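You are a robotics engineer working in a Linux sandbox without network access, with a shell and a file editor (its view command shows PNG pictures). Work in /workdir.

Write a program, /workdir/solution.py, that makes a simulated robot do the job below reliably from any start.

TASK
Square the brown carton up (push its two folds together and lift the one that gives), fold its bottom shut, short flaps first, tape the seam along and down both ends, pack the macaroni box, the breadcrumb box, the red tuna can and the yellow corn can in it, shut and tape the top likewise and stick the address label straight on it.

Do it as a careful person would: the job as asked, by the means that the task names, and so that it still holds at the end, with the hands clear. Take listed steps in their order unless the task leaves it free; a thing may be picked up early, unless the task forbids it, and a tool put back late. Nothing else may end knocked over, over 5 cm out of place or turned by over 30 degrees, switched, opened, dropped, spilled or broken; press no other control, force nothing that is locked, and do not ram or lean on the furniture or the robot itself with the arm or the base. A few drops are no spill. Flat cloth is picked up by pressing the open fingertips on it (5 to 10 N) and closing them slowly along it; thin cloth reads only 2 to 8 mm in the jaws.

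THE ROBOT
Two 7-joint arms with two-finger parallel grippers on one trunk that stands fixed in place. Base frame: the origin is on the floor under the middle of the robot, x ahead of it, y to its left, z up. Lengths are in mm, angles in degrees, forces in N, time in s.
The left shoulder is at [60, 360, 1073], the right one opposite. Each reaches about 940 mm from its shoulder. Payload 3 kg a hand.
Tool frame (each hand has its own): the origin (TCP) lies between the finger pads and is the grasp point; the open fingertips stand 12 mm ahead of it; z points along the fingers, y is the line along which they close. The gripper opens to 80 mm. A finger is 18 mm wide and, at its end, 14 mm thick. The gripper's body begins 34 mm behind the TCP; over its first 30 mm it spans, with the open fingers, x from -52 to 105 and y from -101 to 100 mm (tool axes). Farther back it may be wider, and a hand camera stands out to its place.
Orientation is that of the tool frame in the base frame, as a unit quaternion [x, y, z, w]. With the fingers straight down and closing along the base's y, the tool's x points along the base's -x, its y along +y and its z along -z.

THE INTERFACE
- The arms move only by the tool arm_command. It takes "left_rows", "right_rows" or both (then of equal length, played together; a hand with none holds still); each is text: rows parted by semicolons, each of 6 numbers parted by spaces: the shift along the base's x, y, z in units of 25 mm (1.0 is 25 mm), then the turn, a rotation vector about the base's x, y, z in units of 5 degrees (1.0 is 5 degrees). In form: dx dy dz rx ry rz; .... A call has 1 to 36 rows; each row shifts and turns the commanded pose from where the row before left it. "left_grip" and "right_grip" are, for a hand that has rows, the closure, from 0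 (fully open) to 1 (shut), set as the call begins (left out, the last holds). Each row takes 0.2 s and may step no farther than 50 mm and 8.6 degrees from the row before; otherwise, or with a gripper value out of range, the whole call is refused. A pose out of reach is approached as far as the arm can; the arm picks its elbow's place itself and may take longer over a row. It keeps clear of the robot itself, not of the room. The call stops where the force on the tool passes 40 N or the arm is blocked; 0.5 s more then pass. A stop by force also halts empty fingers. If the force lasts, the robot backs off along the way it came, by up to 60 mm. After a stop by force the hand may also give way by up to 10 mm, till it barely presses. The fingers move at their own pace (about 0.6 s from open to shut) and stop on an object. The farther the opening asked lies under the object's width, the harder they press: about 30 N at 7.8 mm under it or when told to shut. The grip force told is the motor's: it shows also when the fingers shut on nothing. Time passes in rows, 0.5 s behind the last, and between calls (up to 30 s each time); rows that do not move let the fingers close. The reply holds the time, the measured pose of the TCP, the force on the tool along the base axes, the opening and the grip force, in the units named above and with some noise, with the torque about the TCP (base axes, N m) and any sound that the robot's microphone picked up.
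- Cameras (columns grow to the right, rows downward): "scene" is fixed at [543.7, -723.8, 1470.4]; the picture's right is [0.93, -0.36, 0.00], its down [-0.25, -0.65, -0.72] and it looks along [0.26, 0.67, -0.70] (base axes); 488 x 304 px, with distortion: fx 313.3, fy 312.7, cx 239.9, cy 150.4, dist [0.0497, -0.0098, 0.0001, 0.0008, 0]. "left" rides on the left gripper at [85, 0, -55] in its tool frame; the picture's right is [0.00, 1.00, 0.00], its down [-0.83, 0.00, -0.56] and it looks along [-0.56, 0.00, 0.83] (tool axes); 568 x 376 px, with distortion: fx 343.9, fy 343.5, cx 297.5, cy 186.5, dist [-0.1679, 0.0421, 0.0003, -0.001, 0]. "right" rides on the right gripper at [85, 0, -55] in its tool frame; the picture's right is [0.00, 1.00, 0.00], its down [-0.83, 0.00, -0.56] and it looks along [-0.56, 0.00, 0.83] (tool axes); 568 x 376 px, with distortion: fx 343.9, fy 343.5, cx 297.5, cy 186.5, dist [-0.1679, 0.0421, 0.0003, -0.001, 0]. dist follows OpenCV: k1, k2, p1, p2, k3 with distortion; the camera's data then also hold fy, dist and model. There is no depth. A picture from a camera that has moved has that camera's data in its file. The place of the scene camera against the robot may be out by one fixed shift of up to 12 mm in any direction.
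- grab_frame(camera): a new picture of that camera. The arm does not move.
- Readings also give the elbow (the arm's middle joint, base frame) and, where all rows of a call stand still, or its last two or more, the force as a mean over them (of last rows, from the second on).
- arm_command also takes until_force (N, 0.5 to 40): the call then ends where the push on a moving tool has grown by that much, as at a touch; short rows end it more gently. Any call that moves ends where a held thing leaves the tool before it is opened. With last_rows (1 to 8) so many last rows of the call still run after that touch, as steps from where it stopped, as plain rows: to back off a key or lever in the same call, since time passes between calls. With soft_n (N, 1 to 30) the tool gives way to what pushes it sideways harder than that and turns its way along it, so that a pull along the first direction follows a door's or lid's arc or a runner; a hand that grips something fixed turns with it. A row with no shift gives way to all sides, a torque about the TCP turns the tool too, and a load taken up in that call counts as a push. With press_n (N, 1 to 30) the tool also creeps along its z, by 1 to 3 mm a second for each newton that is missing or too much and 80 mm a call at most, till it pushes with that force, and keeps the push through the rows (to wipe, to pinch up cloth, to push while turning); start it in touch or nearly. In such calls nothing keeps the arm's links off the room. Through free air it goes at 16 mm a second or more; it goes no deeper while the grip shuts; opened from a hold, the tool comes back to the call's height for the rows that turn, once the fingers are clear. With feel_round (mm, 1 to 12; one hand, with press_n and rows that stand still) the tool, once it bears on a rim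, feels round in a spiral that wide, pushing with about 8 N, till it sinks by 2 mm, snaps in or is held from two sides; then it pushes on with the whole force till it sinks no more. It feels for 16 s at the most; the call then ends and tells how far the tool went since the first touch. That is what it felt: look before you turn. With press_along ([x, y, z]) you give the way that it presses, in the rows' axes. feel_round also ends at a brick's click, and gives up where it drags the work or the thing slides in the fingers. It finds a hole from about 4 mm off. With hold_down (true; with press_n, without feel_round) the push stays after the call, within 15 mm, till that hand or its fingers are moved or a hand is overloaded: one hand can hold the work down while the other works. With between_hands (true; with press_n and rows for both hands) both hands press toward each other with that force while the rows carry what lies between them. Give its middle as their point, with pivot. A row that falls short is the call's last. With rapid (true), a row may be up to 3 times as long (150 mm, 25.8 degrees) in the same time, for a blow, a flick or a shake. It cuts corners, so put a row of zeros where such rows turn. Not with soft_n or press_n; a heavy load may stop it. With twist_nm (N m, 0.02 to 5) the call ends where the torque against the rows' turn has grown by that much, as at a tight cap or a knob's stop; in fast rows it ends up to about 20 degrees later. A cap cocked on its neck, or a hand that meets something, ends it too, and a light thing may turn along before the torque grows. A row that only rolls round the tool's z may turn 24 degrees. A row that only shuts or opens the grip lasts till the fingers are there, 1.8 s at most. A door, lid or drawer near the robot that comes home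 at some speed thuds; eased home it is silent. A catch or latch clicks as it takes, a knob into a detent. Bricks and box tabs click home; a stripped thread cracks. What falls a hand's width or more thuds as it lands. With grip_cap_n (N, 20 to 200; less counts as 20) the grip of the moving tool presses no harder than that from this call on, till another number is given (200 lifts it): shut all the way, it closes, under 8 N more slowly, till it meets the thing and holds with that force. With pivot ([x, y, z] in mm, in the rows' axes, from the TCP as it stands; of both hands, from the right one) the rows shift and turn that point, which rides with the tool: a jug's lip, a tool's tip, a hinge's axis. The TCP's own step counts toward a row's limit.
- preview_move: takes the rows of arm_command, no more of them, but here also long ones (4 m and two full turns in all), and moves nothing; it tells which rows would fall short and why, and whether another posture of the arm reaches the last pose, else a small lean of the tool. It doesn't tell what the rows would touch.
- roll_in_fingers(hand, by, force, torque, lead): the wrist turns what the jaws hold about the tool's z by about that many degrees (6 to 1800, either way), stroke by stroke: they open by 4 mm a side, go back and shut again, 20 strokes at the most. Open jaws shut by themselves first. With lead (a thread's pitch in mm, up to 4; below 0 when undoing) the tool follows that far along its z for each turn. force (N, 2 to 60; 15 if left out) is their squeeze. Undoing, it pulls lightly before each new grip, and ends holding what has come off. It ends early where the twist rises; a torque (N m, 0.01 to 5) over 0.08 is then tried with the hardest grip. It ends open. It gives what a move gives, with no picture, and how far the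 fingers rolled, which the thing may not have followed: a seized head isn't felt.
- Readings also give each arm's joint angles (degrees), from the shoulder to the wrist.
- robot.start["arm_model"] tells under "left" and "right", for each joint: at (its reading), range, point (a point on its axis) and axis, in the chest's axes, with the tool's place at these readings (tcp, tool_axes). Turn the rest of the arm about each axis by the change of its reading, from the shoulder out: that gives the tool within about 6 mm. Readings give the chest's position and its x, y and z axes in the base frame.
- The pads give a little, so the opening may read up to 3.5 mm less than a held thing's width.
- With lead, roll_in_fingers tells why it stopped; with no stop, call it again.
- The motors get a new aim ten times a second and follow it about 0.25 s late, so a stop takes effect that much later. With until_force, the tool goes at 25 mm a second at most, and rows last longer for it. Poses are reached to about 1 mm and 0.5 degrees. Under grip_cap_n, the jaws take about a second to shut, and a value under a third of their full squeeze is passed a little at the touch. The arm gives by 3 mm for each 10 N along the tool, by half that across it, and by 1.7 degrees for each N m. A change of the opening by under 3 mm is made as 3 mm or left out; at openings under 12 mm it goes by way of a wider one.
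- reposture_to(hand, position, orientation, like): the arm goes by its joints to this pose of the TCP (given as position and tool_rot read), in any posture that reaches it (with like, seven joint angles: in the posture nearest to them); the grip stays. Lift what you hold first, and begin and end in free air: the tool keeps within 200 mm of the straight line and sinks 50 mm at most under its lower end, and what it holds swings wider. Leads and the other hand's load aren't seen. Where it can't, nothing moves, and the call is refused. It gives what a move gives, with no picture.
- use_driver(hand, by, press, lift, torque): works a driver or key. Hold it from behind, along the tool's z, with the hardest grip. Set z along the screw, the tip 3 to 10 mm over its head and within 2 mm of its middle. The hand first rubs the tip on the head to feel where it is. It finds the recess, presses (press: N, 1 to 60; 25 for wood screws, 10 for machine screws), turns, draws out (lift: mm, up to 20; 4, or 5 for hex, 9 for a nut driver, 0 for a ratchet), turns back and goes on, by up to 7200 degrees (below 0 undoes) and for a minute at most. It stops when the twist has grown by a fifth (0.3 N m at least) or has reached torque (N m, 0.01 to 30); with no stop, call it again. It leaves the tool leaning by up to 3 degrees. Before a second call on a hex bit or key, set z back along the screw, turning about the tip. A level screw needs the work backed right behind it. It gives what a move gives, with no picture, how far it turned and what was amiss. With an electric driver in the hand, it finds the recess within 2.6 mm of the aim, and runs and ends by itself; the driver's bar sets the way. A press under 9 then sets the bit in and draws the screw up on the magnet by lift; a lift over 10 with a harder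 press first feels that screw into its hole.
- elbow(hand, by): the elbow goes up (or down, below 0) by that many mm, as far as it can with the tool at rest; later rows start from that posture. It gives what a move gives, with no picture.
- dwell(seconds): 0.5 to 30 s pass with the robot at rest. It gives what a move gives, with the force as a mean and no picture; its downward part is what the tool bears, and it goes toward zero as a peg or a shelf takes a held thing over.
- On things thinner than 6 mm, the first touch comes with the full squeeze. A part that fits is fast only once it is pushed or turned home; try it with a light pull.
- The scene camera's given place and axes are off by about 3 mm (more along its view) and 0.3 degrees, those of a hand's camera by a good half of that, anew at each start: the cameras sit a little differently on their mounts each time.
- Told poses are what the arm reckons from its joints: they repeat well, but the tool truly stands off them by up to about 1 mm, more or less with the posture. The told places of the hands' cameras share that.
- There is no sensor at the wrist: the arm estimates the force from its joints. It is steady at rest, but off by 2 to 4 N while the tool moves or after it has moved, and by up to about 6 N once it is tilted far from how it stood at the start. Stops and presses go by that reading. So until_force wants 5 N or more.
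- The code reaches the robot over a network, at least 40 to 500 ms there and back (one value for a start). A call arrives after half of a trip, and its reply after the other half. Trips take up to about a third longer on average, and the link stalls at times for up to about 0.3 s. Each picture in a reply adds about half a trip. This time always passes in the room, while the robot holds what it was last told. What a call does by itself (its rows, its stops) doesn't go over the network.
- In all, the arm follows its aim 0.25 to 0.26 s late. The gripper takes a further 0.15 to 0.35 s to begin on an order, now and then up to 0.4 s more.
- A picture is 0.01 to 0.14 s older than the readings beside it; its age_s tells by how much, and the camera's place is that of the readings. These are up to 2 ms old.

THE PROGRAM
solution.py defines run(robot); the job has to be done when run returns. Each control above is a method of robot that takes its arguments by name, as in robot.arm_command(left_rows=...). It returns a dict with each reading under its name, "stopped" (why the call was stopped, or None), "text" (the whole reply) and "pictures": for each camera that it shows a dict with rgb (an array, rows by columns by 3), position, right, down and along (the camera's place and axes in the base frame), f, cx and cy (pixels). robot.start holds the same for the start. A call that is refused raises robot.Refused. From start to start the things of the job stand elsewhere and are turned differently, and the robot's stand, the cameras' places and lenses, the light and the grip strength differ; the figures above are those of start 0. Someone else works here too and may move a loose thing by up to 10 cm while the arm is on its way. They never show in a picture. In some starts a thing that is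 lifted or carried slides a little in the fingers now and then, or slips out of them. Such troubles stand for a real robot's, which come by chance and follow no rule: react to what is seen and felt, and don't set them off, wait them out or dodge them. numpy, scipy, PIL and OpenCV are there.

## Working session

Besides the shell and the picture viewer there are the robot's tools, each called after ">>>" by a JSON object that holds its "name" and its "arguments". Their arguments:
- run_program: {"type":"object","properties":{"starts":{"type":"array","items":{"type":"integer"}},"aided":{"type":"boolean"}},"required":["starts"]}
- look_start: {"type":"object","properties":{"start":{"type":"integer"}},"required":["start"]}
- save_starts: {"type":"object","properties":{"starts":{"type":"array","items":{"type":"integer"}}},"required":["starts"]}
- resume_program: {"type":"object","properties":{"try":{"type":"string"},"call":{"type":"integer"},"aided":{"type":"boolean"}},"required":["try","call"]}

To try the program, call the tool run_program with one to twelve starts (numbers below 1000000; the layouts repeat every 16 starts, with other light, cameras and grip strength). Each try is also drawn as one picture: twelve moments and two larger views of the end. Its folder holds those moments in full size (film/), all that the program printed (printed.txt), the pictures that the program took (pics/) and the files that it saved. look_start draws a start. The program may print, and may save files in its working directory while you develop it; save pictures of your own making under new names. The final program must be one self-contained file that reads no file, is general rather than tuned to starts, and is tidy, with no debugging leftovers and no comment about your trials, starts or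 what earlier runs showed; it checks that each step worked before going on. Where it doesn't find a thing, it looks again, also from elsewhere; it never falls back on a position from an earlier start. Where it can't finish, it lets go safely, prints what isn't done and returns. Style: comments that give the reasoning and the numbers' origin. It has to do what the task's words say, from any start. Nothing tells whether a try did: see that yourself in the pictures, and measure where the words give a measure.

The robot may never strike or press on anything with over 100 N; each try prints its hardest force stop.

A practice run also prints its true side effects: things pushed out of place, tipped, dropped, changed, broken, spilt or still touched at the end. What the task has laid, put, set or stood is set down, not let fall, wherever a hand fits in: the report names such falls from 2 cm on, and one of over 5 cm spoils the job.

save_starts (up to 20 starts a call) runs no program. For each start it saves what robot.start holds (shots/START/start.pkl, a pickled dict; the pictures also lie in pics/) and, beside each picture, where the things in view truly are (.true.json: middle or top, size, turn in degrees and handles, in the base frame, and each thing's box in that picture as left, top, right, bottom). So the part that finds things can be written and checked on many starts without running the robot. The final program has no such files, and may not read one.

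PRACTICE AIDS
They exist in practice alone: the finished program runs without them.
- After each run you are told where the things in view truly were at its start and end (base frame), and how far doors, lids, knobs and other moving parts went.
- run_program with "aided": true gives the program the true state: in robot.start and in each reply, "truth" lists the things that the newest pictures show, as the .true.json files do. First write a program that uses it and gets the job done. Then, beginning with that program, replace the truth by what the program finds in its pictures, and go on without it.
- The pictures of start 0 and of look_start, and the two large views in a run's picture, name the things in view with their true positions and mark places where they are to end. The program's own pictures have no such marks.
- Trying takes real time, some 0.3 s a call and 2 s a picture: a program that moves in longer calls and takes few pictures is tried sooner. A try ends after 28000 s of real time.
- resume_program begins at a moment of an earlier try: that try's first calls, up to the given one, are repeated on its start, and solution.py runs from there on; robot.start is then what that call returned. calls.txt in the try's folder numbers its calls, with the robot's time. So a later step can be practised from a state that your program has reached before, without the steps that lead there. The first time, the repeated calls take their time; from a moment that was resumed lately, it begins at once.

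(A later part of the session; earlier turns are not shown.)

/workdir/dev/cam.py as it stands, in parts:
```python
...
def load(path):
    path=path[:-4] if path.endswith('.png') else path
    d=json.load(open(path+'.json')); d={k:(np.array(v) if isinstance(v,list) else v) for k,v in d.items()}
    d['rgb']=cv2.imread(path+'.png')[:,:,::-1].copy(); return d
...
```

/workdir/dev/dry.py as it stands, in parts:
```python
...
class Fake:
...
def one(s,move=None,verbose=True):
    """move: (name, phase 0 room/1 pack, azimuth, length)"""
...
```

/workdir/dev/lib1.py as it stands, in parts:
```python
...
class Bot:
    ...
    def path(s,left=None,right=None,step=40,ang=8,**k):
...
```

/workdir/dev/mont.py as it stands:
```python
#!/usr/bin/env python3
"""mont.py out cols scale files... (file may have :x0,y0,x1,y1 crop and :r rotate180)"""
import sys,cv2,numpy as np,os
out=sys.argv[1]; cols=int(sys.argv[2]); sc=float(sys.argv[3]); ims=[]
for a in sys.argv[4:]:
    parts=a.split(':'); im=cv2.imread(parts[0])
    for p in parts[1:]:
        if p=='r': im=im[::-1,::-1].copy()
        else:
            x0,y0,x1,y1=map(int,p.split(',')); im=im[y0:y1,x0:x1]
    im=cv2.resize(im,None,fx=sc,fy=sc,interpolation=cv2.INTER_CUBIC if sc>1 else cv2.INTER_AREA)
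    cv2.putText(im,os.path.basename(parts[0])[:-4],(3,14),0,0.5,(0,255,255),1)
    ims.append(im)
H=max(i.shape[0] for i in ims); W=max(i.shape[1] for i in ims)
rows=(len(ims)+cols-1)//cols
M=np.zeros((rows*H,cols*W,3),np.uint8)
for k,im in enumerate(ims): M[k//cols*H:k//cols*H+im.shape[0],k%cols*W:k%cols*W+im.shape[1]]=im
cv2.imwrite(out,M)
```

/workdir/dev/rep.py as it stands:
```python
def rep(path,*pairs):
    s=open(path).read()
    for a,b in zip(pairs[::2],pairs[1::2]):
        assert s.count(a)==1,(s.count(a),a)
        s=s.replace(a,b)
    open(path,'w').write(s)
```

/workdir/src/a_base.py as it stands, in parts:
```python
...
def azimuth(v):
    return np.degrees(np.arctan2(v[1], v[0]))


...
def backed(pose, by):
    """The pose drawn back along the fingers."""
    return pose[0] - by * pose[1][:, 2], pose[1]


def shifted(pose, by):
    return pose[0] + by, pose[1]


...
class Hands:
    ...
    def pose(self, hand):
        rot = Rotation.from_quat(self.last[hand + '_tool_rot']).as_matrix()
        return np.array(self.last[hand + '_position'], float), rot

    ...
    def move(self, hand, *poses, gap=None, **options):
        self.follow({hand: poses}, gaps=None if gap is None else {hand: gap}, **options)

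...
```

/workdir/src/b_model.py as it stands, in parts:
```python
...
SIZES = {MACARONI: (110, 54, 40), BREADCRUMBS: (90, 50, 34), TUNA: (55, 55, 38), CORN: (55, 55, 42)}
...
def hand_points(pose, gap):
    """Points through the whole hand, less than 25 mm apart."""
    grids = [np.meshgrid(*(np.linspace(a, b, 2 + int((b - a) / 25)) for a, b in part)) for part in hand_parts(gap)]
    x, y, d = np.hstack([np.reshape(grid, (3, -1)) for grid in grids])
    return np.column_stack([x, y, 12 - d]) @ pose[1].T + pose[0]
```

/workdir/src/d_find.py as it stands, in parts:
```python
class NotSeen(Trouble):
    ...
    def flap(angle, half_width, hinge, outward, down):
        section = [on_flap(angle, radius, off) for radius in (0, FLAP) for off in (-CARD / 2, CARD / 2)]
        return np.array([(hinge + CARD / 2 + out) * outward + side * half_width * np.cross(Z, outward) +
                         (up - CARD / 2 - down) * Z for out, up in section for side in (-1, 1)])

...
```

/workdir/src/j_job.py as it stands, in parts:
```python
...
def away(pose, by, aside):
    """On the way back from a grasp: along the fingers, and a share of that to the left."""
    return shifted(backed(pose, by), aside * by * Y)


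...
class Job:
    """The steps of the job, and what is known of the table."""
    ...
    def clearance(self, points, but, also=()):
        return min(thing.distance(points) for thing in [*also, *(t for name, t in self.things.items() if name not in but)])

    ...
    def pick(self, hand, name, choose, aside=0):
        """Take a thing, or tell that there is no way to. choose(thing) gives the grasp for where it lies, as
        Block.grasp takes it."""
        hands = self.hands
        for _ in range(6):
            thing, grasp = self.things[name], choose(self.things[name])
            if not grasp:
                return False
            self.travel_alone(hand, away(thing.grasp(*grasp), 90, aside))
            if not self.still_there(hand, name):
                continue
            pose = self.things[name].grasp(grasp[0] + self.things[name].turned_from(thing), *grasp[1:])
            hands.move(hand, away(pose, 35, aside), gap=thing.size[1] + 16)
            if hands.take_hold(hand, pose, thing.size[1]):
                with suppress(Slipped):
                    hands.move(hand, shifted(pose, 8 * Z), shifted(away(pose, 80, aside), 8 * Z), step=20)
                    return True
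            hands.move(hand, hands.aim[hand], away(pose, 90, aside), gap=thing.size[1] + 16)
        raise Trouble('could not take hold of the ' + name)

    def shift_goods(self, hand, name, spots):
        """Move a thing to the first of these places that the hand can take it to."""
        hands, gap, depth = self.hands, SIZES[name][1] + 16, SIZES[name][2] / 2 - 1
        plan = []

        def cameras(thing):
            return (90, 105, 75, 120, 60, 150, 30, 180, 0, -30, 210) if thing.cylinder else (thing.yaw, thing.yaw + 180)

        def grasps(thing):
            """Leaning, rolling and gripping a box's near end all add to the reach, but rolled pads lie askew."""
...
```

View /workdir/runs/107_start708/film.png

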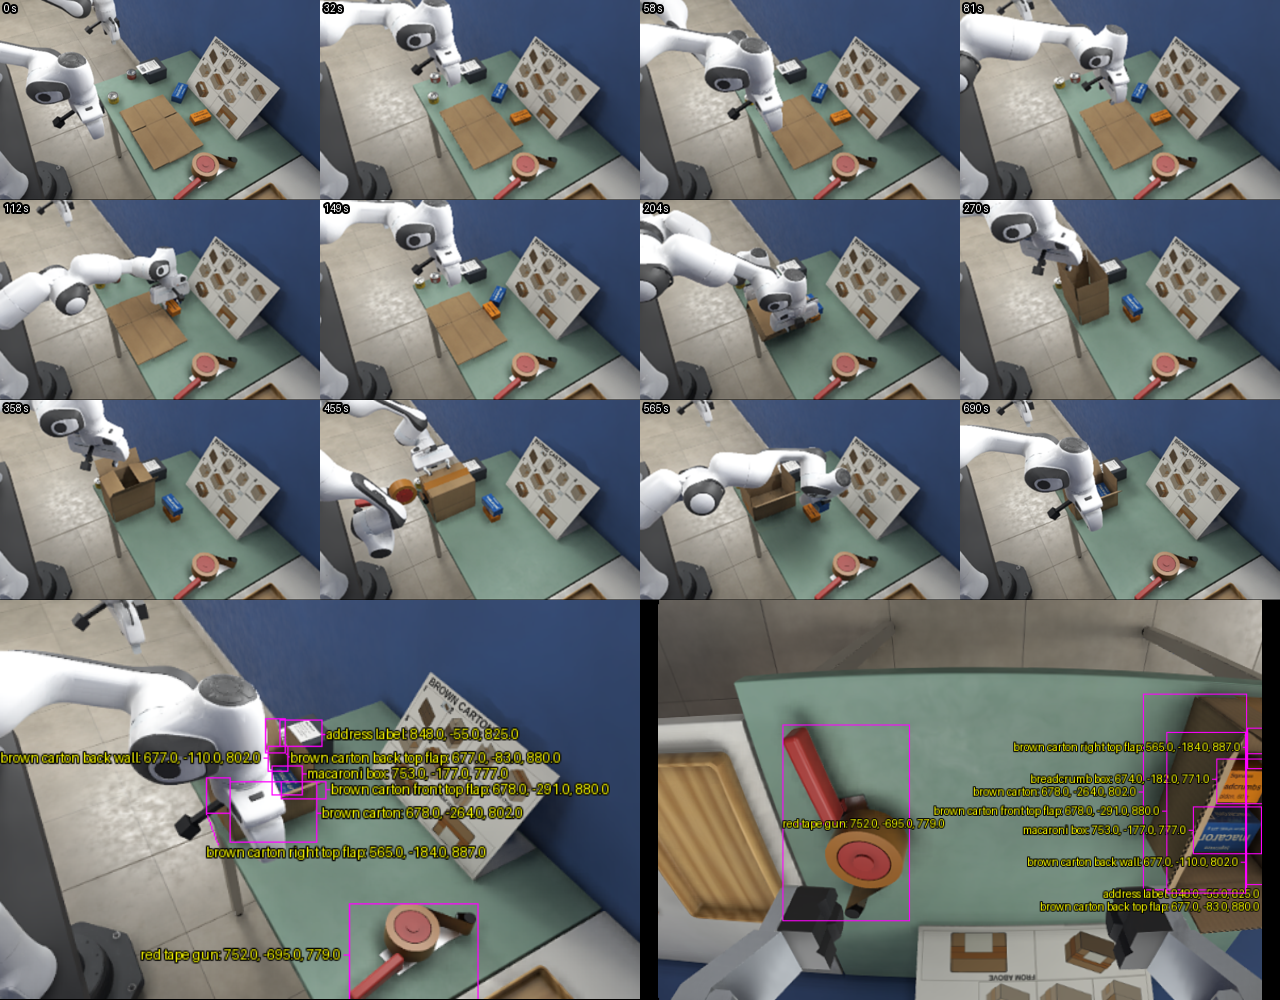

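```bash
cd /workdir && mkdir -p runs_failed && mv runs/107_start708 runs_failed/ && python3 dev/ends.py 107; mv runs_failed/107_start708 runs/; sed -n 860,965p src/j_job.py; for f in 307_right 309_left 317_left 319_left; do python3 -c "
import json;d=json.load(open('runs/107_start708/pics/$f.json'));print('$f',[round(v) for v in d['position']],[round(v,2) for v in d['along']])"; done; python3 dev/mont.py /tmp/m.png 2 1 runs/107_start708/pics/{306_left,309_left,317_left,319_left}.png
```

```text
    def packing_grasp(self, name, thing, rim, spare=0):
        """A grasp that holds the thing the way that it has to be held inside the carton, or None."""
        hand, lean, depth, along, aside = HOLDS[name]
        cameras = range(0, 360, 15) if thing.cylinder else (thing.yaw, thing.yaw + 180)
        carton = open_carton(rim).values()
        for roll in (0,) if spare else (0, -4, 4, -8, 8):
            for camera in sorted(cameras, key=lambda camera: abs(wrapped(camera + 90 * SIDE[hand]))):
                grasp = camera, lean, roll, depth, along
                if self.fits(hand, thing.grasp(*grasp), thing.size[1] + 16 + spare, [name, 'flat'], aside, carton):
                    return grasp

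    def take(self, name):
        """Take a thing for packing. Where it can't be held that way it is moved to a better place first,
        and if it has got close to the carton, the carton makes way for that."""
        hand, aside = HOLDS[name][0], HOLDS[name][-1]
        for _ in range(3):
            if self.pick(hand, name, lambda thing: self.packing_grasp(name, thing, self.carton), aside):
                return
            home, spots = self.carton, self.good_spots(name)
            if 0 < SIDE[hand] * (self.things[name].origin[1] - home.origin[1]) < 200:
                aside_places = (home.moved(0, -SIDE[hand] * by, 0) for by in (120, 90, 60, 30))
                self.place_open_carton(next((place for place in aside_places if self.clearance(
                    open_carton(place)['carton'].outline(), open_carton(place)) > 10), home))
            self.shift_goods(hand, name, spots)
            self.place_open_carton(home)
        raise Trouble('found no way to take the ' + name)

    def pack(self, name, y, lay, colour, height, least):
        """Take a thing, bring it in at this y and lay it down. It counts as packed when at least so many
        square mm of its colour show inside, at the height of its top."""
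        hands, (hand, lean) = self.hands, HOLDS[name][:2]

        def at(x, up, roll=0):
            """By the fingertips' x and height in the carton, and their roll toward its far end."""
            return self.carton.tip((x, y, up), -90 * SIDE[hand], lean, SIDE[hand] * roll)

        for _ in range(3):
            self.place_open_carton(self.carton)
            with self.attempt():
                self.take(name)
                with suppress(Slipped):
                    # The hand's body is only 18 mm shorter than the carton, so it goes in rolled, one end
                    # after the other, each well clear of its flap's edge.
                    hands.travel({hand: at(14, 125, 12)}, self.safe_height())
                    hands.move(hand, at(14, 70, 12), step=20)
                    if hands.meets(hand, at(14, 45, 12), at(3, 35, 12), at(3, 5, 12), at(0, -10, 0)):
                        hands.move(hand, at(14, 125, 12), step=15)
                        raise Stopped('the hand met a flap')
                    lay(at)
                *aside, up = hands.aim[hand][0] - at(0, 0)[0]
                if up < 120 and np.hypot(*aside) < 40:      # still inside: it has to come straight out
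                    hands.move(hand, at(0, max(up, -10)), at(0, 130), step=15)
            self.travel_alone(hand, self.view(hand, self.carton.point(0, 0, -60), 90 * SIDE[hand], 0, 300))
            if area_inside(self.look(hand), self.carton, colour, height) > least:
                del self.things[name]
                return
            self.things[name] = self.from_above(see_goods, name)
        raise Trouble('the %s did not get into the carton' % name)

    def pack_macaroni(self):
        """The hand only reaches the carton's middle, and its camera needs it to lean. Rolled, it stands
        the box on an edge farther along, so that it comes to lie on the inner flap; the opening fingers
        then push it to the far end."""
        hands = self.hands

        def lay(at):
            hands.meets(R, at(12, -40, 12), at(23, -56, 22), force=12)
            hands.grip(R, 80)
            hands.move(R, at(20, -45, 18), at(0, -40, 0), step=8)
            for _ in range(3):
                hands.move(R, at(-10, -48, -8), gap=0, step=4)
                in_the_way = hands.meets(R, at(-10, -66, -8), at(0, -68, 0), force=12)
                hands.grip(R, 80)
                if not in_the_way:
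                    break
            hands.grip(R, 60)

        self.pack(MACARONI, 30, lay, 'blue', 44, 1500)

    def pack_breadcrumbs(self):
        def lay(at):
            self.hands.meets(R, at(-3, -77), force=12)
            self.hands.grip(R, 62)

        self.pack(BREADCRUMBS, 30, lay, 'orange', 34, 800)

    def pack_can(self, name, y, least):
        """The cans go on the breadcrumb box; lower down, the hand could not set them side by side. Each
        lid shows as 2400 square mm of grey."""
        top = SIZES[BREADCRUMBS][2] + SIZES[name][2]

        def lay(at):
            self.hands.meets(L, at(-3, top - WALL - 12), force=12)
            self.hands.grip(L, 68)

        self.pack(name, y - 5 * sind(HOLDS[name][1]), lay, 'grey', top, least)

    def pack_tuna(self):
        self.pack_can(TUNA, -27, 1200)

    def pack_corn(self):
        self.pack_can(CORN, 37, 3400)

    def shut_top(self):
        self.fold_short_flaps(self.crease_in_turn, -45)
        self.shut_long_flaps(-57)
307_right [475, -395, 1161] [0.45, 0.45, -0.77]
309_left [673, 54, 955] [-0.01, 0.11, -0.99]
317_left [676, 52, 955] [-0.0, 0.11, -0.99]
319_left [415, 91, 1186] [0.56, 0.0, -0.83]
```

View /tmp/ends.png

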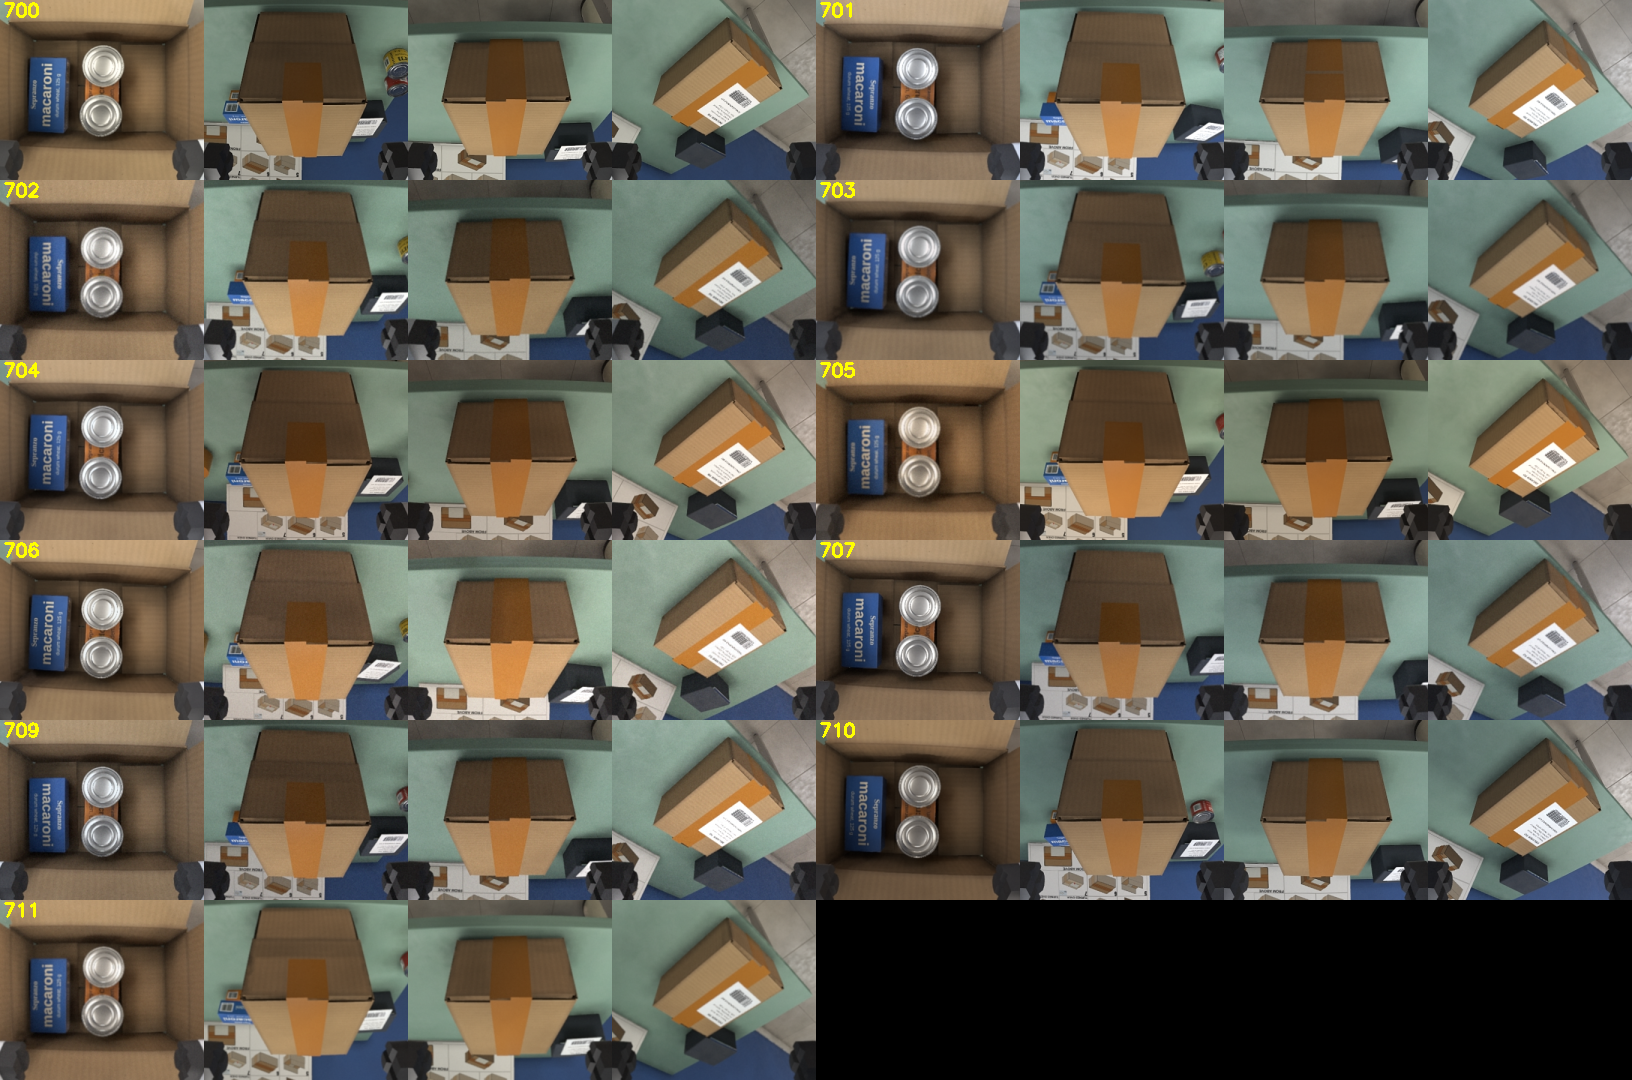

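View /tmp/m.png

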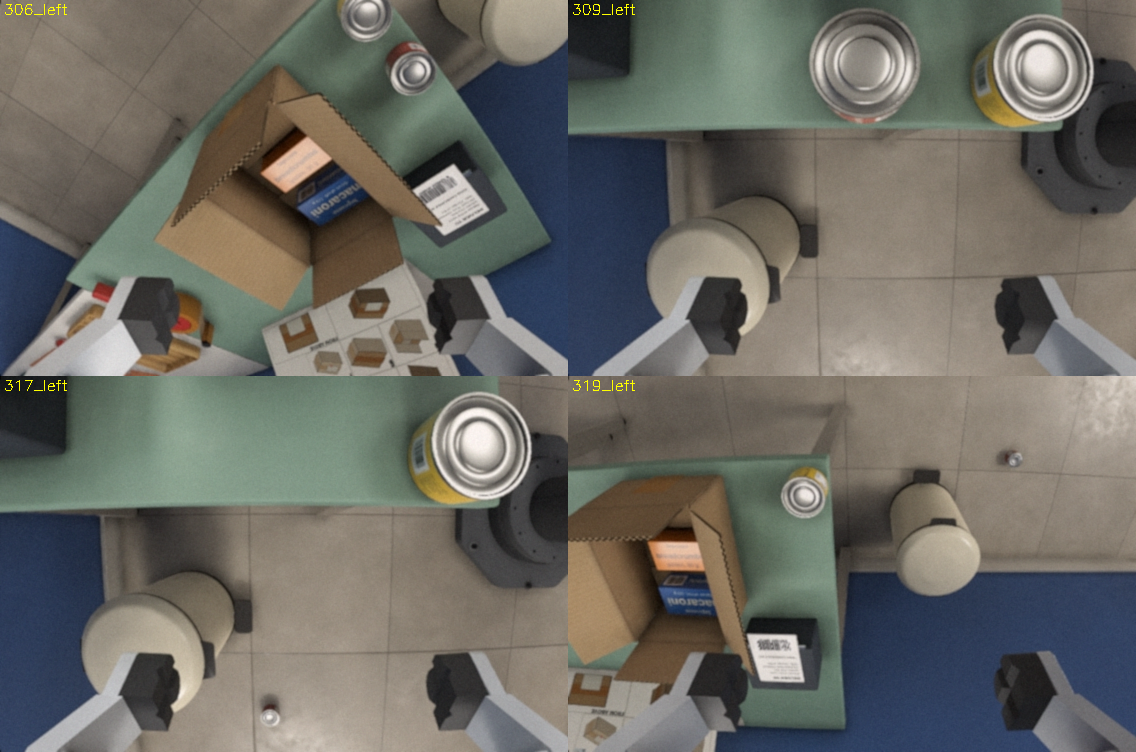

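```bash
cd /workdir && sed -n 20,125p src/b_model.py; cat dev/d
```

```text
def on_flap(angle, radius, off=CARD):
    """The point on a flap's outer face, as (outward, up) from its hinge; angle is 0 upright, 90 shut."""
    return off * cosd(angle) - radius * sind(angle), off * sind(angle) + radius * cosd(angle)


class Block(Frame):
    """An upright box or cylinder, with its axes at the middle of its foot."""

    def __init__(self, frame, size, cylinder=False):
        super().__init__(frame.origin, frame.yaw)
        self.size, self.cylinder = size, cylinder

    def at(self, frame):
        return Block(frame, self.size, self.cylinder)

    def turned_from(self, other):
        return 0 if self.cylinder else wrapped(self.yaw - other.yaw, 180)

    def matches(self, other):
        """Whether both lie alike, within what the open fingers have to spare."""
        return (self.size == other.size and np.linalg.norm(self.origin - other.origin) < 8 and
                abs(self.turned_from(other)) < 8)

    def outline(self):
        """Points round its foot and its top."""
        length, width, height = self.size
        if self.cylinder:
            ring = [heading(a) * width / 2 for a in range(0, 360, 10)]
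        else:
            ring = [vec(*p, 0) * (length, width, 0) for t in np.linspace(-0.5, 0.5, 6)
                    for p in ((t, -0.5), (t, 0.5), (-0.5, t), (0.5, t))]
        return np.vstack([ring, ring + height * Z]) @ self.rot.T + self.origin

    def distance(self, points):
        """Roughly how far the nearest of these points lies outside it."""
        x, y, z = ((points - self.origin) @ self.rot).T
        length, width, height = self.size
        aside = np.hypot(x, y) - width / 2 if self.cylinder else np.maximum(abs(x) - length / 2, abs(y) - width / 2)
        return np.maximum(aside, abs(z - height / 2) - height / 2).min()

    def grasp(self, camera, lean, roll, depth, along=0):
        """The pose with the fingertips this far below its top, and this far from its middle toward the
        camera's side. What bears is the pads' last 10 mm, whose middle is 7 mm ahead of the TCP."""
        rot = leaning(camera, lean, roll)
        return self.origin + (self.size[2] - depth + 5) * Z + along * heading(camera) - 7 * rot[:, 2], rot


def open_carton(rim):
    """The upright carton as Blocks, with its long flaps spread by 50 degrees."""
    flaps = {'flaps at %d' % up: Block(rim.moved(0, 0, up - 8), (LENGTH, WIDTH + 2.4 * up, 20)) for up in (15, 30, 45)}
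    return {'carton': Block(rim.moved(0, 0, -WALL - CARD), (LENGTH + 10, WIDTH + 8, WALL + FLAP)), **flaps}


def hand_parts(gap):
    """The hand as boxes: ranges of the tool's x and y, and of the distance behind the fingertips."""
    fingers = [((-9, 9), sorted((s * gap / 2, s * (gap / 2 + thick))), d)
               for s in (-1, 1) for thick, d in ((14, (0, 18)), (24, (25, 46)))]
    body, camera, bracket, wrist = (((-24, 24), (-101, 101), (46, 105)), ((64, 106), (-21, 21), (46, 88)),
                                    ((-52, 31), (-18, 18), (62, 102)), ((-44, 44), (-44, 44), (115, 200)))
    return fingers + [body, camera, bracket, wrist]


def hand_points(pose, gap):
    """Points through the whole hand, less than 25 mm apart."""
    grids = [np.meshgrid(*(np.linspace(a, b, 2 + int((b - a) / 25)) for a, b in part)) for part in hand_parts(gap)]
    x, y, d = np.hstack([np.reshape(grid, (3, -1)) for grid in grids])
    return np.column_stack([x, y, 12 - d]) @ pose[1].T + pose[0]
#!/bin/bash
# parallel dry run, terse
cd /workdir
for i in ${@:-0 1 2 3 4 5 6 7 8 9 10 11 12 13 14 15}; do echo $i; done | xargs -P 2 -I{} sh -c 'python3 dev/dry.py {} > /tmp/dry_{}.txt 2>&1'
for i in ${@:-0 1 2 3 4 5 6 7 8 9 10 11 12 13 14 15}; do grep -v "near tape roll 3\|near [a-z ]* [1-9] " /tmp/dry_$i.txt | sed 's/ cpu[0-9]*//; s/\.\]/]/g; s/\. / /g; s/  */ /g' | cut -c1-${W:-170}; done
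```

```bash
cd /workdir && rm -rf /tmp/src_bak_v5 && cp -r src /tmp/src_bak_v5 && python3 - <<'E'
import sys; sys.path.insert(0,'dev')
from rep import rep
rep('src/j_job.py',
"""                    hands.move(hand, shifted(pose, 8 * Z), shifted(away(pose, 80, aside), 8 * Z), step=20)
""",
"""                    way = self.past_flap(name, pose, aside) if aside else [shifted(backed(pose, 80), 8 * Z)]
                    hands.move(hand, shifted(pose, 8 * Z), *way, step=20)
""",
"""    def shift_goods(self, hand, name, spots):
""",
"""    def past_flap(self, name, pose, aside):
        \"\"\"The way up with a can. It may slip, and the table may end close by, so at each height the hand swerves
        only as far as it takes to keep 12 mm from the carton's flap.\"\"\"
        back = away(pose, 90, aside)[0] - pose[0]

        def at_height(up):
            swerve = back * (1, 1, 0) * min(1, up / back[2])
            return max((shifted(pose, up * Z + share * swerve) for share in np.linspace(0, 1, 21)),
                       key=lambda p: min(self.clearance(hand_points(p, SIZES[name][1]), [name]), 12))

        return [at_height(up) for up in range(20, 141, 15)]

    def shift_goods(self, hand, name, spots):
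""")
E
cat > /tmp/t4.py <<'E'
import sys; a=int(sys.argv[1]); sys.argv=['x']; sys.path.insert(0,'/workdir/dev')
import dry, numpy as np, time
o=dry.Job.past_flap
def pf(j,name,pose,aside):
    t=time.process_time(); w=o(j,name,pose,aside); t=time.process_time()-t
    old=dry.away(pose,80,aside)[0]
    print('  ',name[:4],'at',pose[0][:2],'cam %.0f'%dry.azimuth(pose[1][:,0]),'edge',j.left_edge,'old y %.0f'%old[1],'new',[int(p[0][1]) for p in w],'clr',[int(min(99,j.clearance(dry.hand_points(p,55),[name]))) for p in w],'%.2f'%t)
    return w
dry.Job.past_flap=pf
import io,contextlib
for s in range(a,16,2):
    b=io.StringIO()
    with contextlib.redirect_stdout(b): ok=dry.one(s)
    print(s,ok); print('\n'.join(l[:170] for l in b.getvalue().split('\n') if ' cam ' in l or 'pack_tuna' in l or 'pack_corn' in l))
E
(python3 /tmp/t4.py 0 > /tmp/o0.txt & python3 /tmp/t4.py 1 > /tmp/o1.txt; wait); cat /tmp/o0.txt /tmp/o1.txt
```

```text
0 True
   tuna at [740. 153.] cam -90 edge 255 old y 231 new [153, 153, 153, 153, 153, 153, 153, 153, 153] clr [18, 18, 18, 19, 28, 41, 56, 71, 86] 0.06
   corn at [586. 114.] cam -90 edge 255 old y 168 new [114, 114, 114, 114, 114, 114, 114, 114, 114] clr [21, 18, 18, 18, 18, 27, 39, 53, 64] 0.06
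2 True
   tuna at [632. 217.] cam -90 edge 250 old y 295 new [217, 217, 217, 217, 217, 217, 217, 217, 217] clr [74, 74, 86, 95, 98, 98, 98, 99, 99] 0.06
   corn at [761. 115.] cam -75 edge 250 old y 168 new [114, 114, 114, 114, 114, 114, 114, 114, 114] clr [19, 25, 25, 25, 25, 27, 42, 53, 65] 0.06
     pack_corn/pick:219 left near feeder 4 [761. 115. 792.]
4 True
   tuna at [676.   7.] cam -90 edge 36 old y 85 new [24, 26, 26, 7, 7, 7, 7, 7, 7] clr [12, 13, 13, 13, 25, 31, 45, 58, 58] 0.06
   corn at [587.   5.] cam -135 edge 36 old y 55 new [17, 26, 31, 31, 32, 16, 4, 4, 4] clr [3, 10, 12, 12, 13, 13, 19, 28, 32] 0.06
6 True
   tuna at [779.  67.] cam -30 edge 235 old y 125 new [83, 94, 99, 104, 106, 106, 83, 66, 66] clr [5, 10, 12, 12, 14, 14, 12, 19, 22] 0.06
   corn at [699. 170.] cam -90 edge 235 old y 223 new [169, 169, 169, 169, 169, 169, 169, 169, 169] clr [33, 34, 49, 60, 69, 69, 69, 69, 72] 0.06
8 True
   tuna at [643. 179.] cam -15 edge 320 old y 229 new [191, 193, 194, 197, 198, 198, 187, 178, 178] clr [12, 12, 13, 13, 14, 14, 14, 19, 34] 0.06
   corn at [586. 239.] cam -75 edge 320 old y 293 new [239, 239, 239, 239, 239, 239, 239, 239, 239] clr [19, 30, 45, 53, 53, 53, 53, 57, 72] 0.06
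10 True
   tuna at [718.  65.] cam -30 edge 135 old y 123 new [64, 64, 64, 64, 64, 64, 64, 64, 64] clr [22, 25, 20, 20, 20, 20, 26, 31, 41] 0.06
   corn at [586.  64.] cam -90 edge 135 old y 118 new [64, 64, 65, 66, 64, 64, 64, 64, 64] clr [15, 12, 13, 13, 12, 27, 38, 53, 61] 0.06
12 True
   tuna at [676.  26.] cam -90 edge 55 old y 104 new [43, 45, 45, 26, 26, 26, 26, 26, 26] clr [12, 13, 13, 13, 25, 31, 45, 58, 58] 0.06
   corn at [587.  24.] cam -135 edge 55 old y 74 new [36, 45, 50, 50, 51, 35, 23, 23, 23] clr [3, 10, 12, 12, 13, 13, 19, 28, 32] 0.06
14 True
   tuna at [606.  71.] cam -90 edge 195 old y 149 new [71, 71, 71, 71, 71, 71, 71, 71, 71] clr [16, 17, 30, 39, 39, 50, 58, 70, 76] 0.06
   corn at [691.  64.] cam -75 edge 195 old y 118 new [64, 64, 67, 68, 64, 64, 64, 64, 64] clr [13, 12, 12, 14, 12, 27, 38, 49, 59] 0.06
     pack_corn/pick:219 left near feeder 3 [691.  64. 792.]
1 True
   tuna at [676.  62.] cam -90 edge 91 old y 140 new [62, 62, 62, 62, 62, 62, 62, 62, 62] clr [21, 21, 30, 30, 35, 49, 55, 67, 75] 0.06
   corn at [586.  60.] cam -90 edge 91 old y 114 new [60, 61, 65, 64, 60, 60, 60, 60, 60] clr [12, 12, 12, 12, 12, 27, 38, 49, 57] 0.06
3 True
   tuna at [688. 277.] cam -75 edge 335 old y 354 new [277, 277, 277, 277, 277, 277, 277, 277, 277] clr [16, 26, 35, 44, 56, 59, 63, 71, 86] 0.06
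   corn at [588. 250.] cam -90 edge 335 old y 304 new [249, 249, 249, 249, 249, 249, 249, 249, 249] clr [49, 49, 49, 49, 49, 49, 49, 57, 70] 0.06
5 True
   tuna at [719.  70.] cam -45 edge 150 old y 137 new [70, 70, 70, 70, 70, 70, 70, 70, 70] clr [20, 28, 30, 32, 34, 41, 41, 41, 56] 0.06
   corn at [634.  60.] cam -90 edge 150 old y 114 new [61, 60, 64, 66, 59, 59, 59, 59, 59] clr [12, 12, 12, 13, 12, 27, 38, 49, 57] 0.06
7 True
   tuna at [674.  41.] cam -60 edge 70 old y 113 new [43, 44, 45, 40, 40, 40, 40, 40, 40] clr [12, 12, 14, 20, 25, 31, 31, 41, 50] 0.06
   corn at [586.  39.] cam -90 edge 70 old y 93 new [52, 61, 64, 65, 44, 39, 39, 39, 39] clr [7, 12, 12, 13, 12, 23, 34, 42, 57] 0.06
9 True
   tuna at [721.  71.] cam -90 edge 200 old y 149 new [71, 71, 71, 71, 71, 71, 71, 71, 71] clr [16, 16, 29, 39, 39, 50, 58, 70, 76] 0.06
   corn at [586.  69.] cam -90 edge 200 old y 123 new [69, 69, 69, 69, 69, 69, 69, 69, 69] clr [20, 16, 16, 16, 16, 27, 38, 53, 64] 0.06
11 True
   tuna at [576. 111.] cam -90 edge 235 old y 189 new [111, 111, 111, 111, 111, 111, 111, 111, 111] clr [29, 29, 29, 29, 35, 48, 55, 66, 75] 0.06
   corn at [644. 200.] cam -90 edge 235 old y 254 new [199, 199, 199, 199, 199, 199, 199, 199, 199] clr [44, 44, 45, 60, 75, 90, 94, 97, 97] 0.07
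13 True
   tuna at [649.  53.] cam -90 edge 175 old y 131 new [53, 53, 53, 53, 53, 53, 53, 53, 53] clr [21, 21, 21, 21, 35, 40, 55, 60, 75] 0.07
   corn at [586. 114.] cam -90 edge 175 old y 168 new [114, 114, 114, 114, 114, 114, 114, 114, 114] clr [61, 61, 61, 61, 61, 61, 61, 61, 72] 0.06
15 True
   tuna at [646.  66.] cam -90 edge 135 old y 144 new [66, 66, 66, 66, 66, 66, 66, 66, 66] clr [20, 23, 30, 34, 35, 50, 55, 70, 75] 0.06
   corn at [734.  47.] cam -60 edge 135 old y 99 new [59, 58, 62, 62, 47, 47, 47, 47, 47] clr [12, 12, 12, 12, 12, 23, 28, 43, 53] 0.06
     pack_corn/pick:219 left near feeder 4 [734.  47. 792.]
```

```bash
cd /workdir && cat > /tmp/t5.py <<'E'
import sys; a=int(sys.argv[1]); sys.argv=['x']; sys.path.insert(0,'/workdir/dev')
import dry, numpy as np, io, contextlib
o=dry.Fake.note; worst={}
src=dry.hand_points
def hp(pose,gap):
    fr=sys._getframe(1)
    if fr.f_code.co_name=='arm_command':
        s=fr.f_locals['s']; h=fr.f_locals['h']
        if s.held and s.hh==h:
            m=min(pose[0][0]-548, s.job.left_edge-pose[0][1]); k=(s.held[:4],s.step[:4])
            if m<worst.get(k,(99,))[0]: worst[k]=(int(m),pose[0].astype(int).tolist())
    return src(pose,gap)
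dry.hand_points=hp
for s in range(a,16,2):
    worst.clear(); b=io.StringIO()
    with contextlib.redirect_stdout(b): ok=dry.one(s)
    print(s,ok,{k:v for k,v in worst.items() if v[0]<28}, [l.strip()[:80] for l in b.getvalue().split('\n') if 'IK' in l and 'pack' in l])
E
(python3 /tmp/t5.py 0 > /tmp/o0.txt & python3 /tmp/t5.py 1 > /tmp/o1.txt; wait); cat /tmp/o0.txt /tmp/o1.txt; dev/final
```

```text
0 True {} []
2 True {} []
4 True {('tuna', 'pack'): (9, [676, 26, 822]), ('corn', 'pack'): (3, [592, 32, 871])} []
6 True {} []
8 True {} []
10 True {} []
12 True {('tuna', 'pack'): (9, [675, 45, 822]), ('corn', 'pack'): (3, [592, 51, 871])} []
14 True {} []
1 True {('corn', 'pack'): (25, [586, 65, 841])} []
3 True {} []
5 True {} []
7 True {('tuna', 'pack'): (24, [673, 45, 837]), ('corn', 'pack'): (4, [585, 65, 856])} []
9 True {} []
11 True {('tuna', 'pack'): (27, [575, 111, 787])} []
13 True {} []
15 True {} []
1936 lines, longest 125
```

```bash
cd /workdir && cat src/doc.txt; sed -n 1,224p src/a_base.py; cat src/z_main.py
```

```text
"""Set a flat carton up, tape its bottom, pack four goods, tape its top and label it.

Things are found by fitting their outlines to the pictures of the hands' cameras. The tape gun has to run toward
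the robot, and the hands have to come at the flaps from both sides, so the carton is worked on at the table's near
edge and the goods are first set out round it. Each step is checked by eye or by feel, and repeated if need be.

Lengths are in mm, angles in degrees. A pose is (position, rotation matrix) of a TCP in the base frame.
"""
from contextlib import contextmanager, suppress
from itertools import chain, islice, product

import cv2
import numpy as np
from scipy.spatial.transform import Rotation

X, Y, Z = np.eye(3)
L, R = 'left', 'right'
SIDE, OTHER = {L: 1, R: -1}, {L: R, R: L}
CAMERA = np.array([85, 0, -55.0])       # in the tool's axes
SHOULDER = {h: np.array([60, 360 * SIDE[h], 1073.0]) for h in (L, R)}


def vec(*a):
    return np.array(a, float)


def unit(v):
    v = np.asarray(v, float)
    return v / np.linalg.norm(v)


def sind(a):
    return np.sin(np.radians(a))


def cosd(a):
    return np.cos(np.radians(a))


def heading(a):
    """The level unit vector at a degrees from the base's x."""
    return vec(cosd(a), sind(a), 0)


def azimuth(v):
    return np.degrees(np.arctan2(v[1], v[0]))


def wrapped(a, period=360):
    return (a + period / 2) % period - period / 2


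def turn(axis, degrees):
    return Rotation.from_rotvec(unit(axis) * np.radians(degrees)).as_matrix()


def turn_between(a, b):
    """The rotation vector, in degrees, that takes orientation a to b."""
    return np.degrees(Rotation.from_matrix(b @ a.T).as_rotvec())


def leaning(camera, lean=0, roll=0):
    """The tool pointing down, with its camera on the side of this azimuth.

    lean swings the fingers toward the camera's side, which raises the camera; roll then turns the tool
    about that level direction, which raises one finger over the other.
    """
    x = heading(camera)
    y = np.cross(-Z, x)
    return turn(x, roll) @ turn(y, lean) @ np.column_stack([x, y, -Z])


def backed(pose, by):
    """The pose drawn back along the fingers."""
    return pose[0] - by * pose[1][:, 2], pose[1]


def shifted(pose, by):
    return pose[0] + by, pose[1]


class Frame:
    """Upright axes at some place."""

    def __init__(self, origin, yaw=0.0):
        self.origin, self.yaw, self.rot = np.array(origin, float), yaw, turn(Z, yaw)

    def point(self, x, y, z):
        return self.origin + self.rot @ vec(x, y, z)

    def moved(self, x, y, z, yaw=0):
        return Frame(self.point(x, y, z), self.yaw + yaw)

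    def tip(self, point, camera, lean=0, roll=0, edge=0):
        """The pose with the fingertips at this point: their middle, or their edge toward (1) or away
        from (-1) the camera. They stand 12 mm ahead of the TCP and are 18 mm wide."""
        rot = leaning(self.yaw + camera, lean, roll)
        return self.point(*point) - 12 * rot[:, 2] - 9 * edge * rot[:, 0], rot


class Trouble(Exception):
    """A step could not be done."""


class Stopped(Trouble):
    """The robot ended a move early."""


class Slipped(Trouble):
    """A thing has left the fingers."""


class Arm:
    """Kinematics of one arm, from the model that the robot gives."""

    def __init__(self, start, hand):
        model = start['arm_model'][hand]
        chest = np.array(start['chest position'])
        self.at = np.array(model['at'], float)
        self.low, self.high = (np.array(model['range'], float) + [4, -4]).T
        self.low[3] = max(self.low[3], 30)      # short of the stretched elbow
        self.points = np.array(model['point']) + chest
        self.axes = np.array([unit(a) for a in model['axis']])
        self.tcp = np.array(model['tcp']) + chest
        self.rot = Rotation.from_matrix(np.array(model['tool_axes']).T).as_matrix()

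    def forward(self, q):
        steps = Rotation.from_rotvec(self.axes * np.radians(q - self.at)[:, None]).as_matrix()
        rot, shift, points, axes = np.eye(3), np.zeros(3), [], []
        for point, axis, step in zip(self.points, self.axes, steps):
            points.append(rot @ point + shift)
            axes.append(rot @ axis)
            shift = shift + rot @ (point - step @ point)
            rot = rot @ step
        return rot @ self.tcp + shift, rot @ self.rot, np.array(points), np.array(axes)

    def solve(self, p, rot, q):
        """Joint angles for a pose, searched from q, and how far (mm) they miss it."""
        q = np.clip(np.array(q, float), self.low, self.high)
        for _ in range(40):
            here, here_rot, points, axes = self.forward(q)
            error = np.r_[(p - here) / 300, np.radians(turn_between(here_rot, rot))]
            if np.linalg.norm(error) < 1e-3:
                break
            jacobian = np.vstack([np.cross(axes, here - points).T / 300, axes.T])
            free = np.ones(7)
            for _ in range(3):
                j = jacobian * free
                dq = np.degrees(j.T @ np.linalg.solve(j @ j.T + 1e-3 * np.eye(6), error))
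                held = ((q <= self.low) & (dq < 0)) | ((q >= self.high) & (dq > 0))
                if not held.any():
                    break
                free[held] = 0
            q = np.clip(q + dq * min(1, 20 / max(1e-9, abs(dq).max())), self.low, self.high)
        return q, 300 * np.linalg.norm(error)


class Hands:
    """The robot, commanded by absolute poses instead of rows."""

    def __init__(self, robot):
        self.robot = robot
        self.last = robot.start
        self.arms = {h: Arm(robot.start, h) for h in (L, R)}
        self.aim = {h: self.pose(h) for h in (L, R)}
        self.holds = {}             # by hand: the width of what it holds, and the pose that puts it back
        self.heard = ''

    def call(self, name, **arguments):
        reply = getattr(self.robot, name)(**arguments)
        if 'left_position' in reply:
            self.last = reply
        self.heard += ' '.join(line for line in reply['text'].split('\n') if line.startswith('heard'))
        return reply

    def pose(self, hand):
        rot = Rotation.from_quat(self.last[hand + '_tool_rot']).as_matrix()
        return np.array(self.last[hand + '_position'], float), rot

    def force(self, hand):
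        return np.array(self.last[hand + '_contact_force'], float)

    def gap(self, hand):
        return self.last[hand + '_finger_gap']

    def joints(self, hand):
        return np.array(self.last[hand + '_joint angles'], float)

    def follow(self, ways, step=45, swing=8, gaps=None, **options):
        """Play lists of poses, {hand: [(position, orientation), ...]}, together.

        step (mm) and swing (degrees) are the most per row of 0.2 s.
        """
        rows, ends = {h: [] for h in ways}, {h: [] for h in ways}
        at = {h: self.aim[h] for h in ways}
        for i in range(max(len(way) for way in ways.values())):
            legs = {}
            for h, way in ways.items():
                p, rot = way[min(i, len(way) - 1)]
                legs[h] = (p - at[h][0], turn_between(at[h][1], rot))
            n = max(max(np.linalg.norm(d) / step, np.linalg.norm(r) / swing) for d, r in legs.values())
            n = max(1, int(np.ceil(n - 1e-6)))
            for h, (d, r) in legs.items():
                for _ in range(n):
                    rows[h].append(' '.join('%.4f' % v for v in np.r_[d / n / 25, r / n / 5]))
                    at[h] = (at[h][0] + d / n, Rotation.from_rotvec(np.radians(r / n)).as_matrix() @ at[h][1])
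                    ends[h].append(at[h])
        for h, gap in (gaps or {}).items():
            options[h + '_grip'] = 1 - gap / 80
            self.holds.pop(h, None)
        count = len(next(iter(rows.values())))
        for first in range(0, count, 36):
            reply = self.call('arm_command', **{h + '_rows': '; '.join(rows[h][first:first + 36]) for h in ways},
                              **options)
            for h in ways:
                self.aim[h] = ends[h][min(first + 36, count) - 1]
            # 40 N, the most that the arm pushes with, bend it by less than this.
            short = any(np.linalg.norm(self.pose(h)[0] - self.aim[h][0]) > 25 or
                        np.linalg.norm(turn_between(self.pose(h)[1], self.aim[h][1])) > 10 for h in ways)
            empty = [h for h, (width, _) in self.holds.items() if self.gap(h) < width - 8]
            if reply['stopped'] or short or empty:
                self.settle((L, R) if reply['stopped'] else ways)       # a stop also ends the other hand's push
                if empty:
                    del self.holds[empty[0]]
                    print('The %s hand has lost what it held.' % empty[0])
                    raise Slipped('it slipped out of the fingers')
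                raise Stopped(reply['stopped'] or 'a pose was out of reach')

    def settle(self, hands):
        """Count the next rows from where the hands are, so that small errors don't add up."""
        for h in hands:
            self.aim[h] = self.pose(h)
def run(robot):
    job = Job(robot)
    steps = job.steps()
    for done, (name, step) in enumerate(steps):
        try:
            step()
        except (Trouble, robot.Refused) as trouble:
            job.let_go()
            print('Could not %s: %s.' % (name, trouble))
            print('Not done: %s.' % '; '.join(name for name, _ in steps[done:]))
            return
    print('The carton is packed, taped and labelled.')
```

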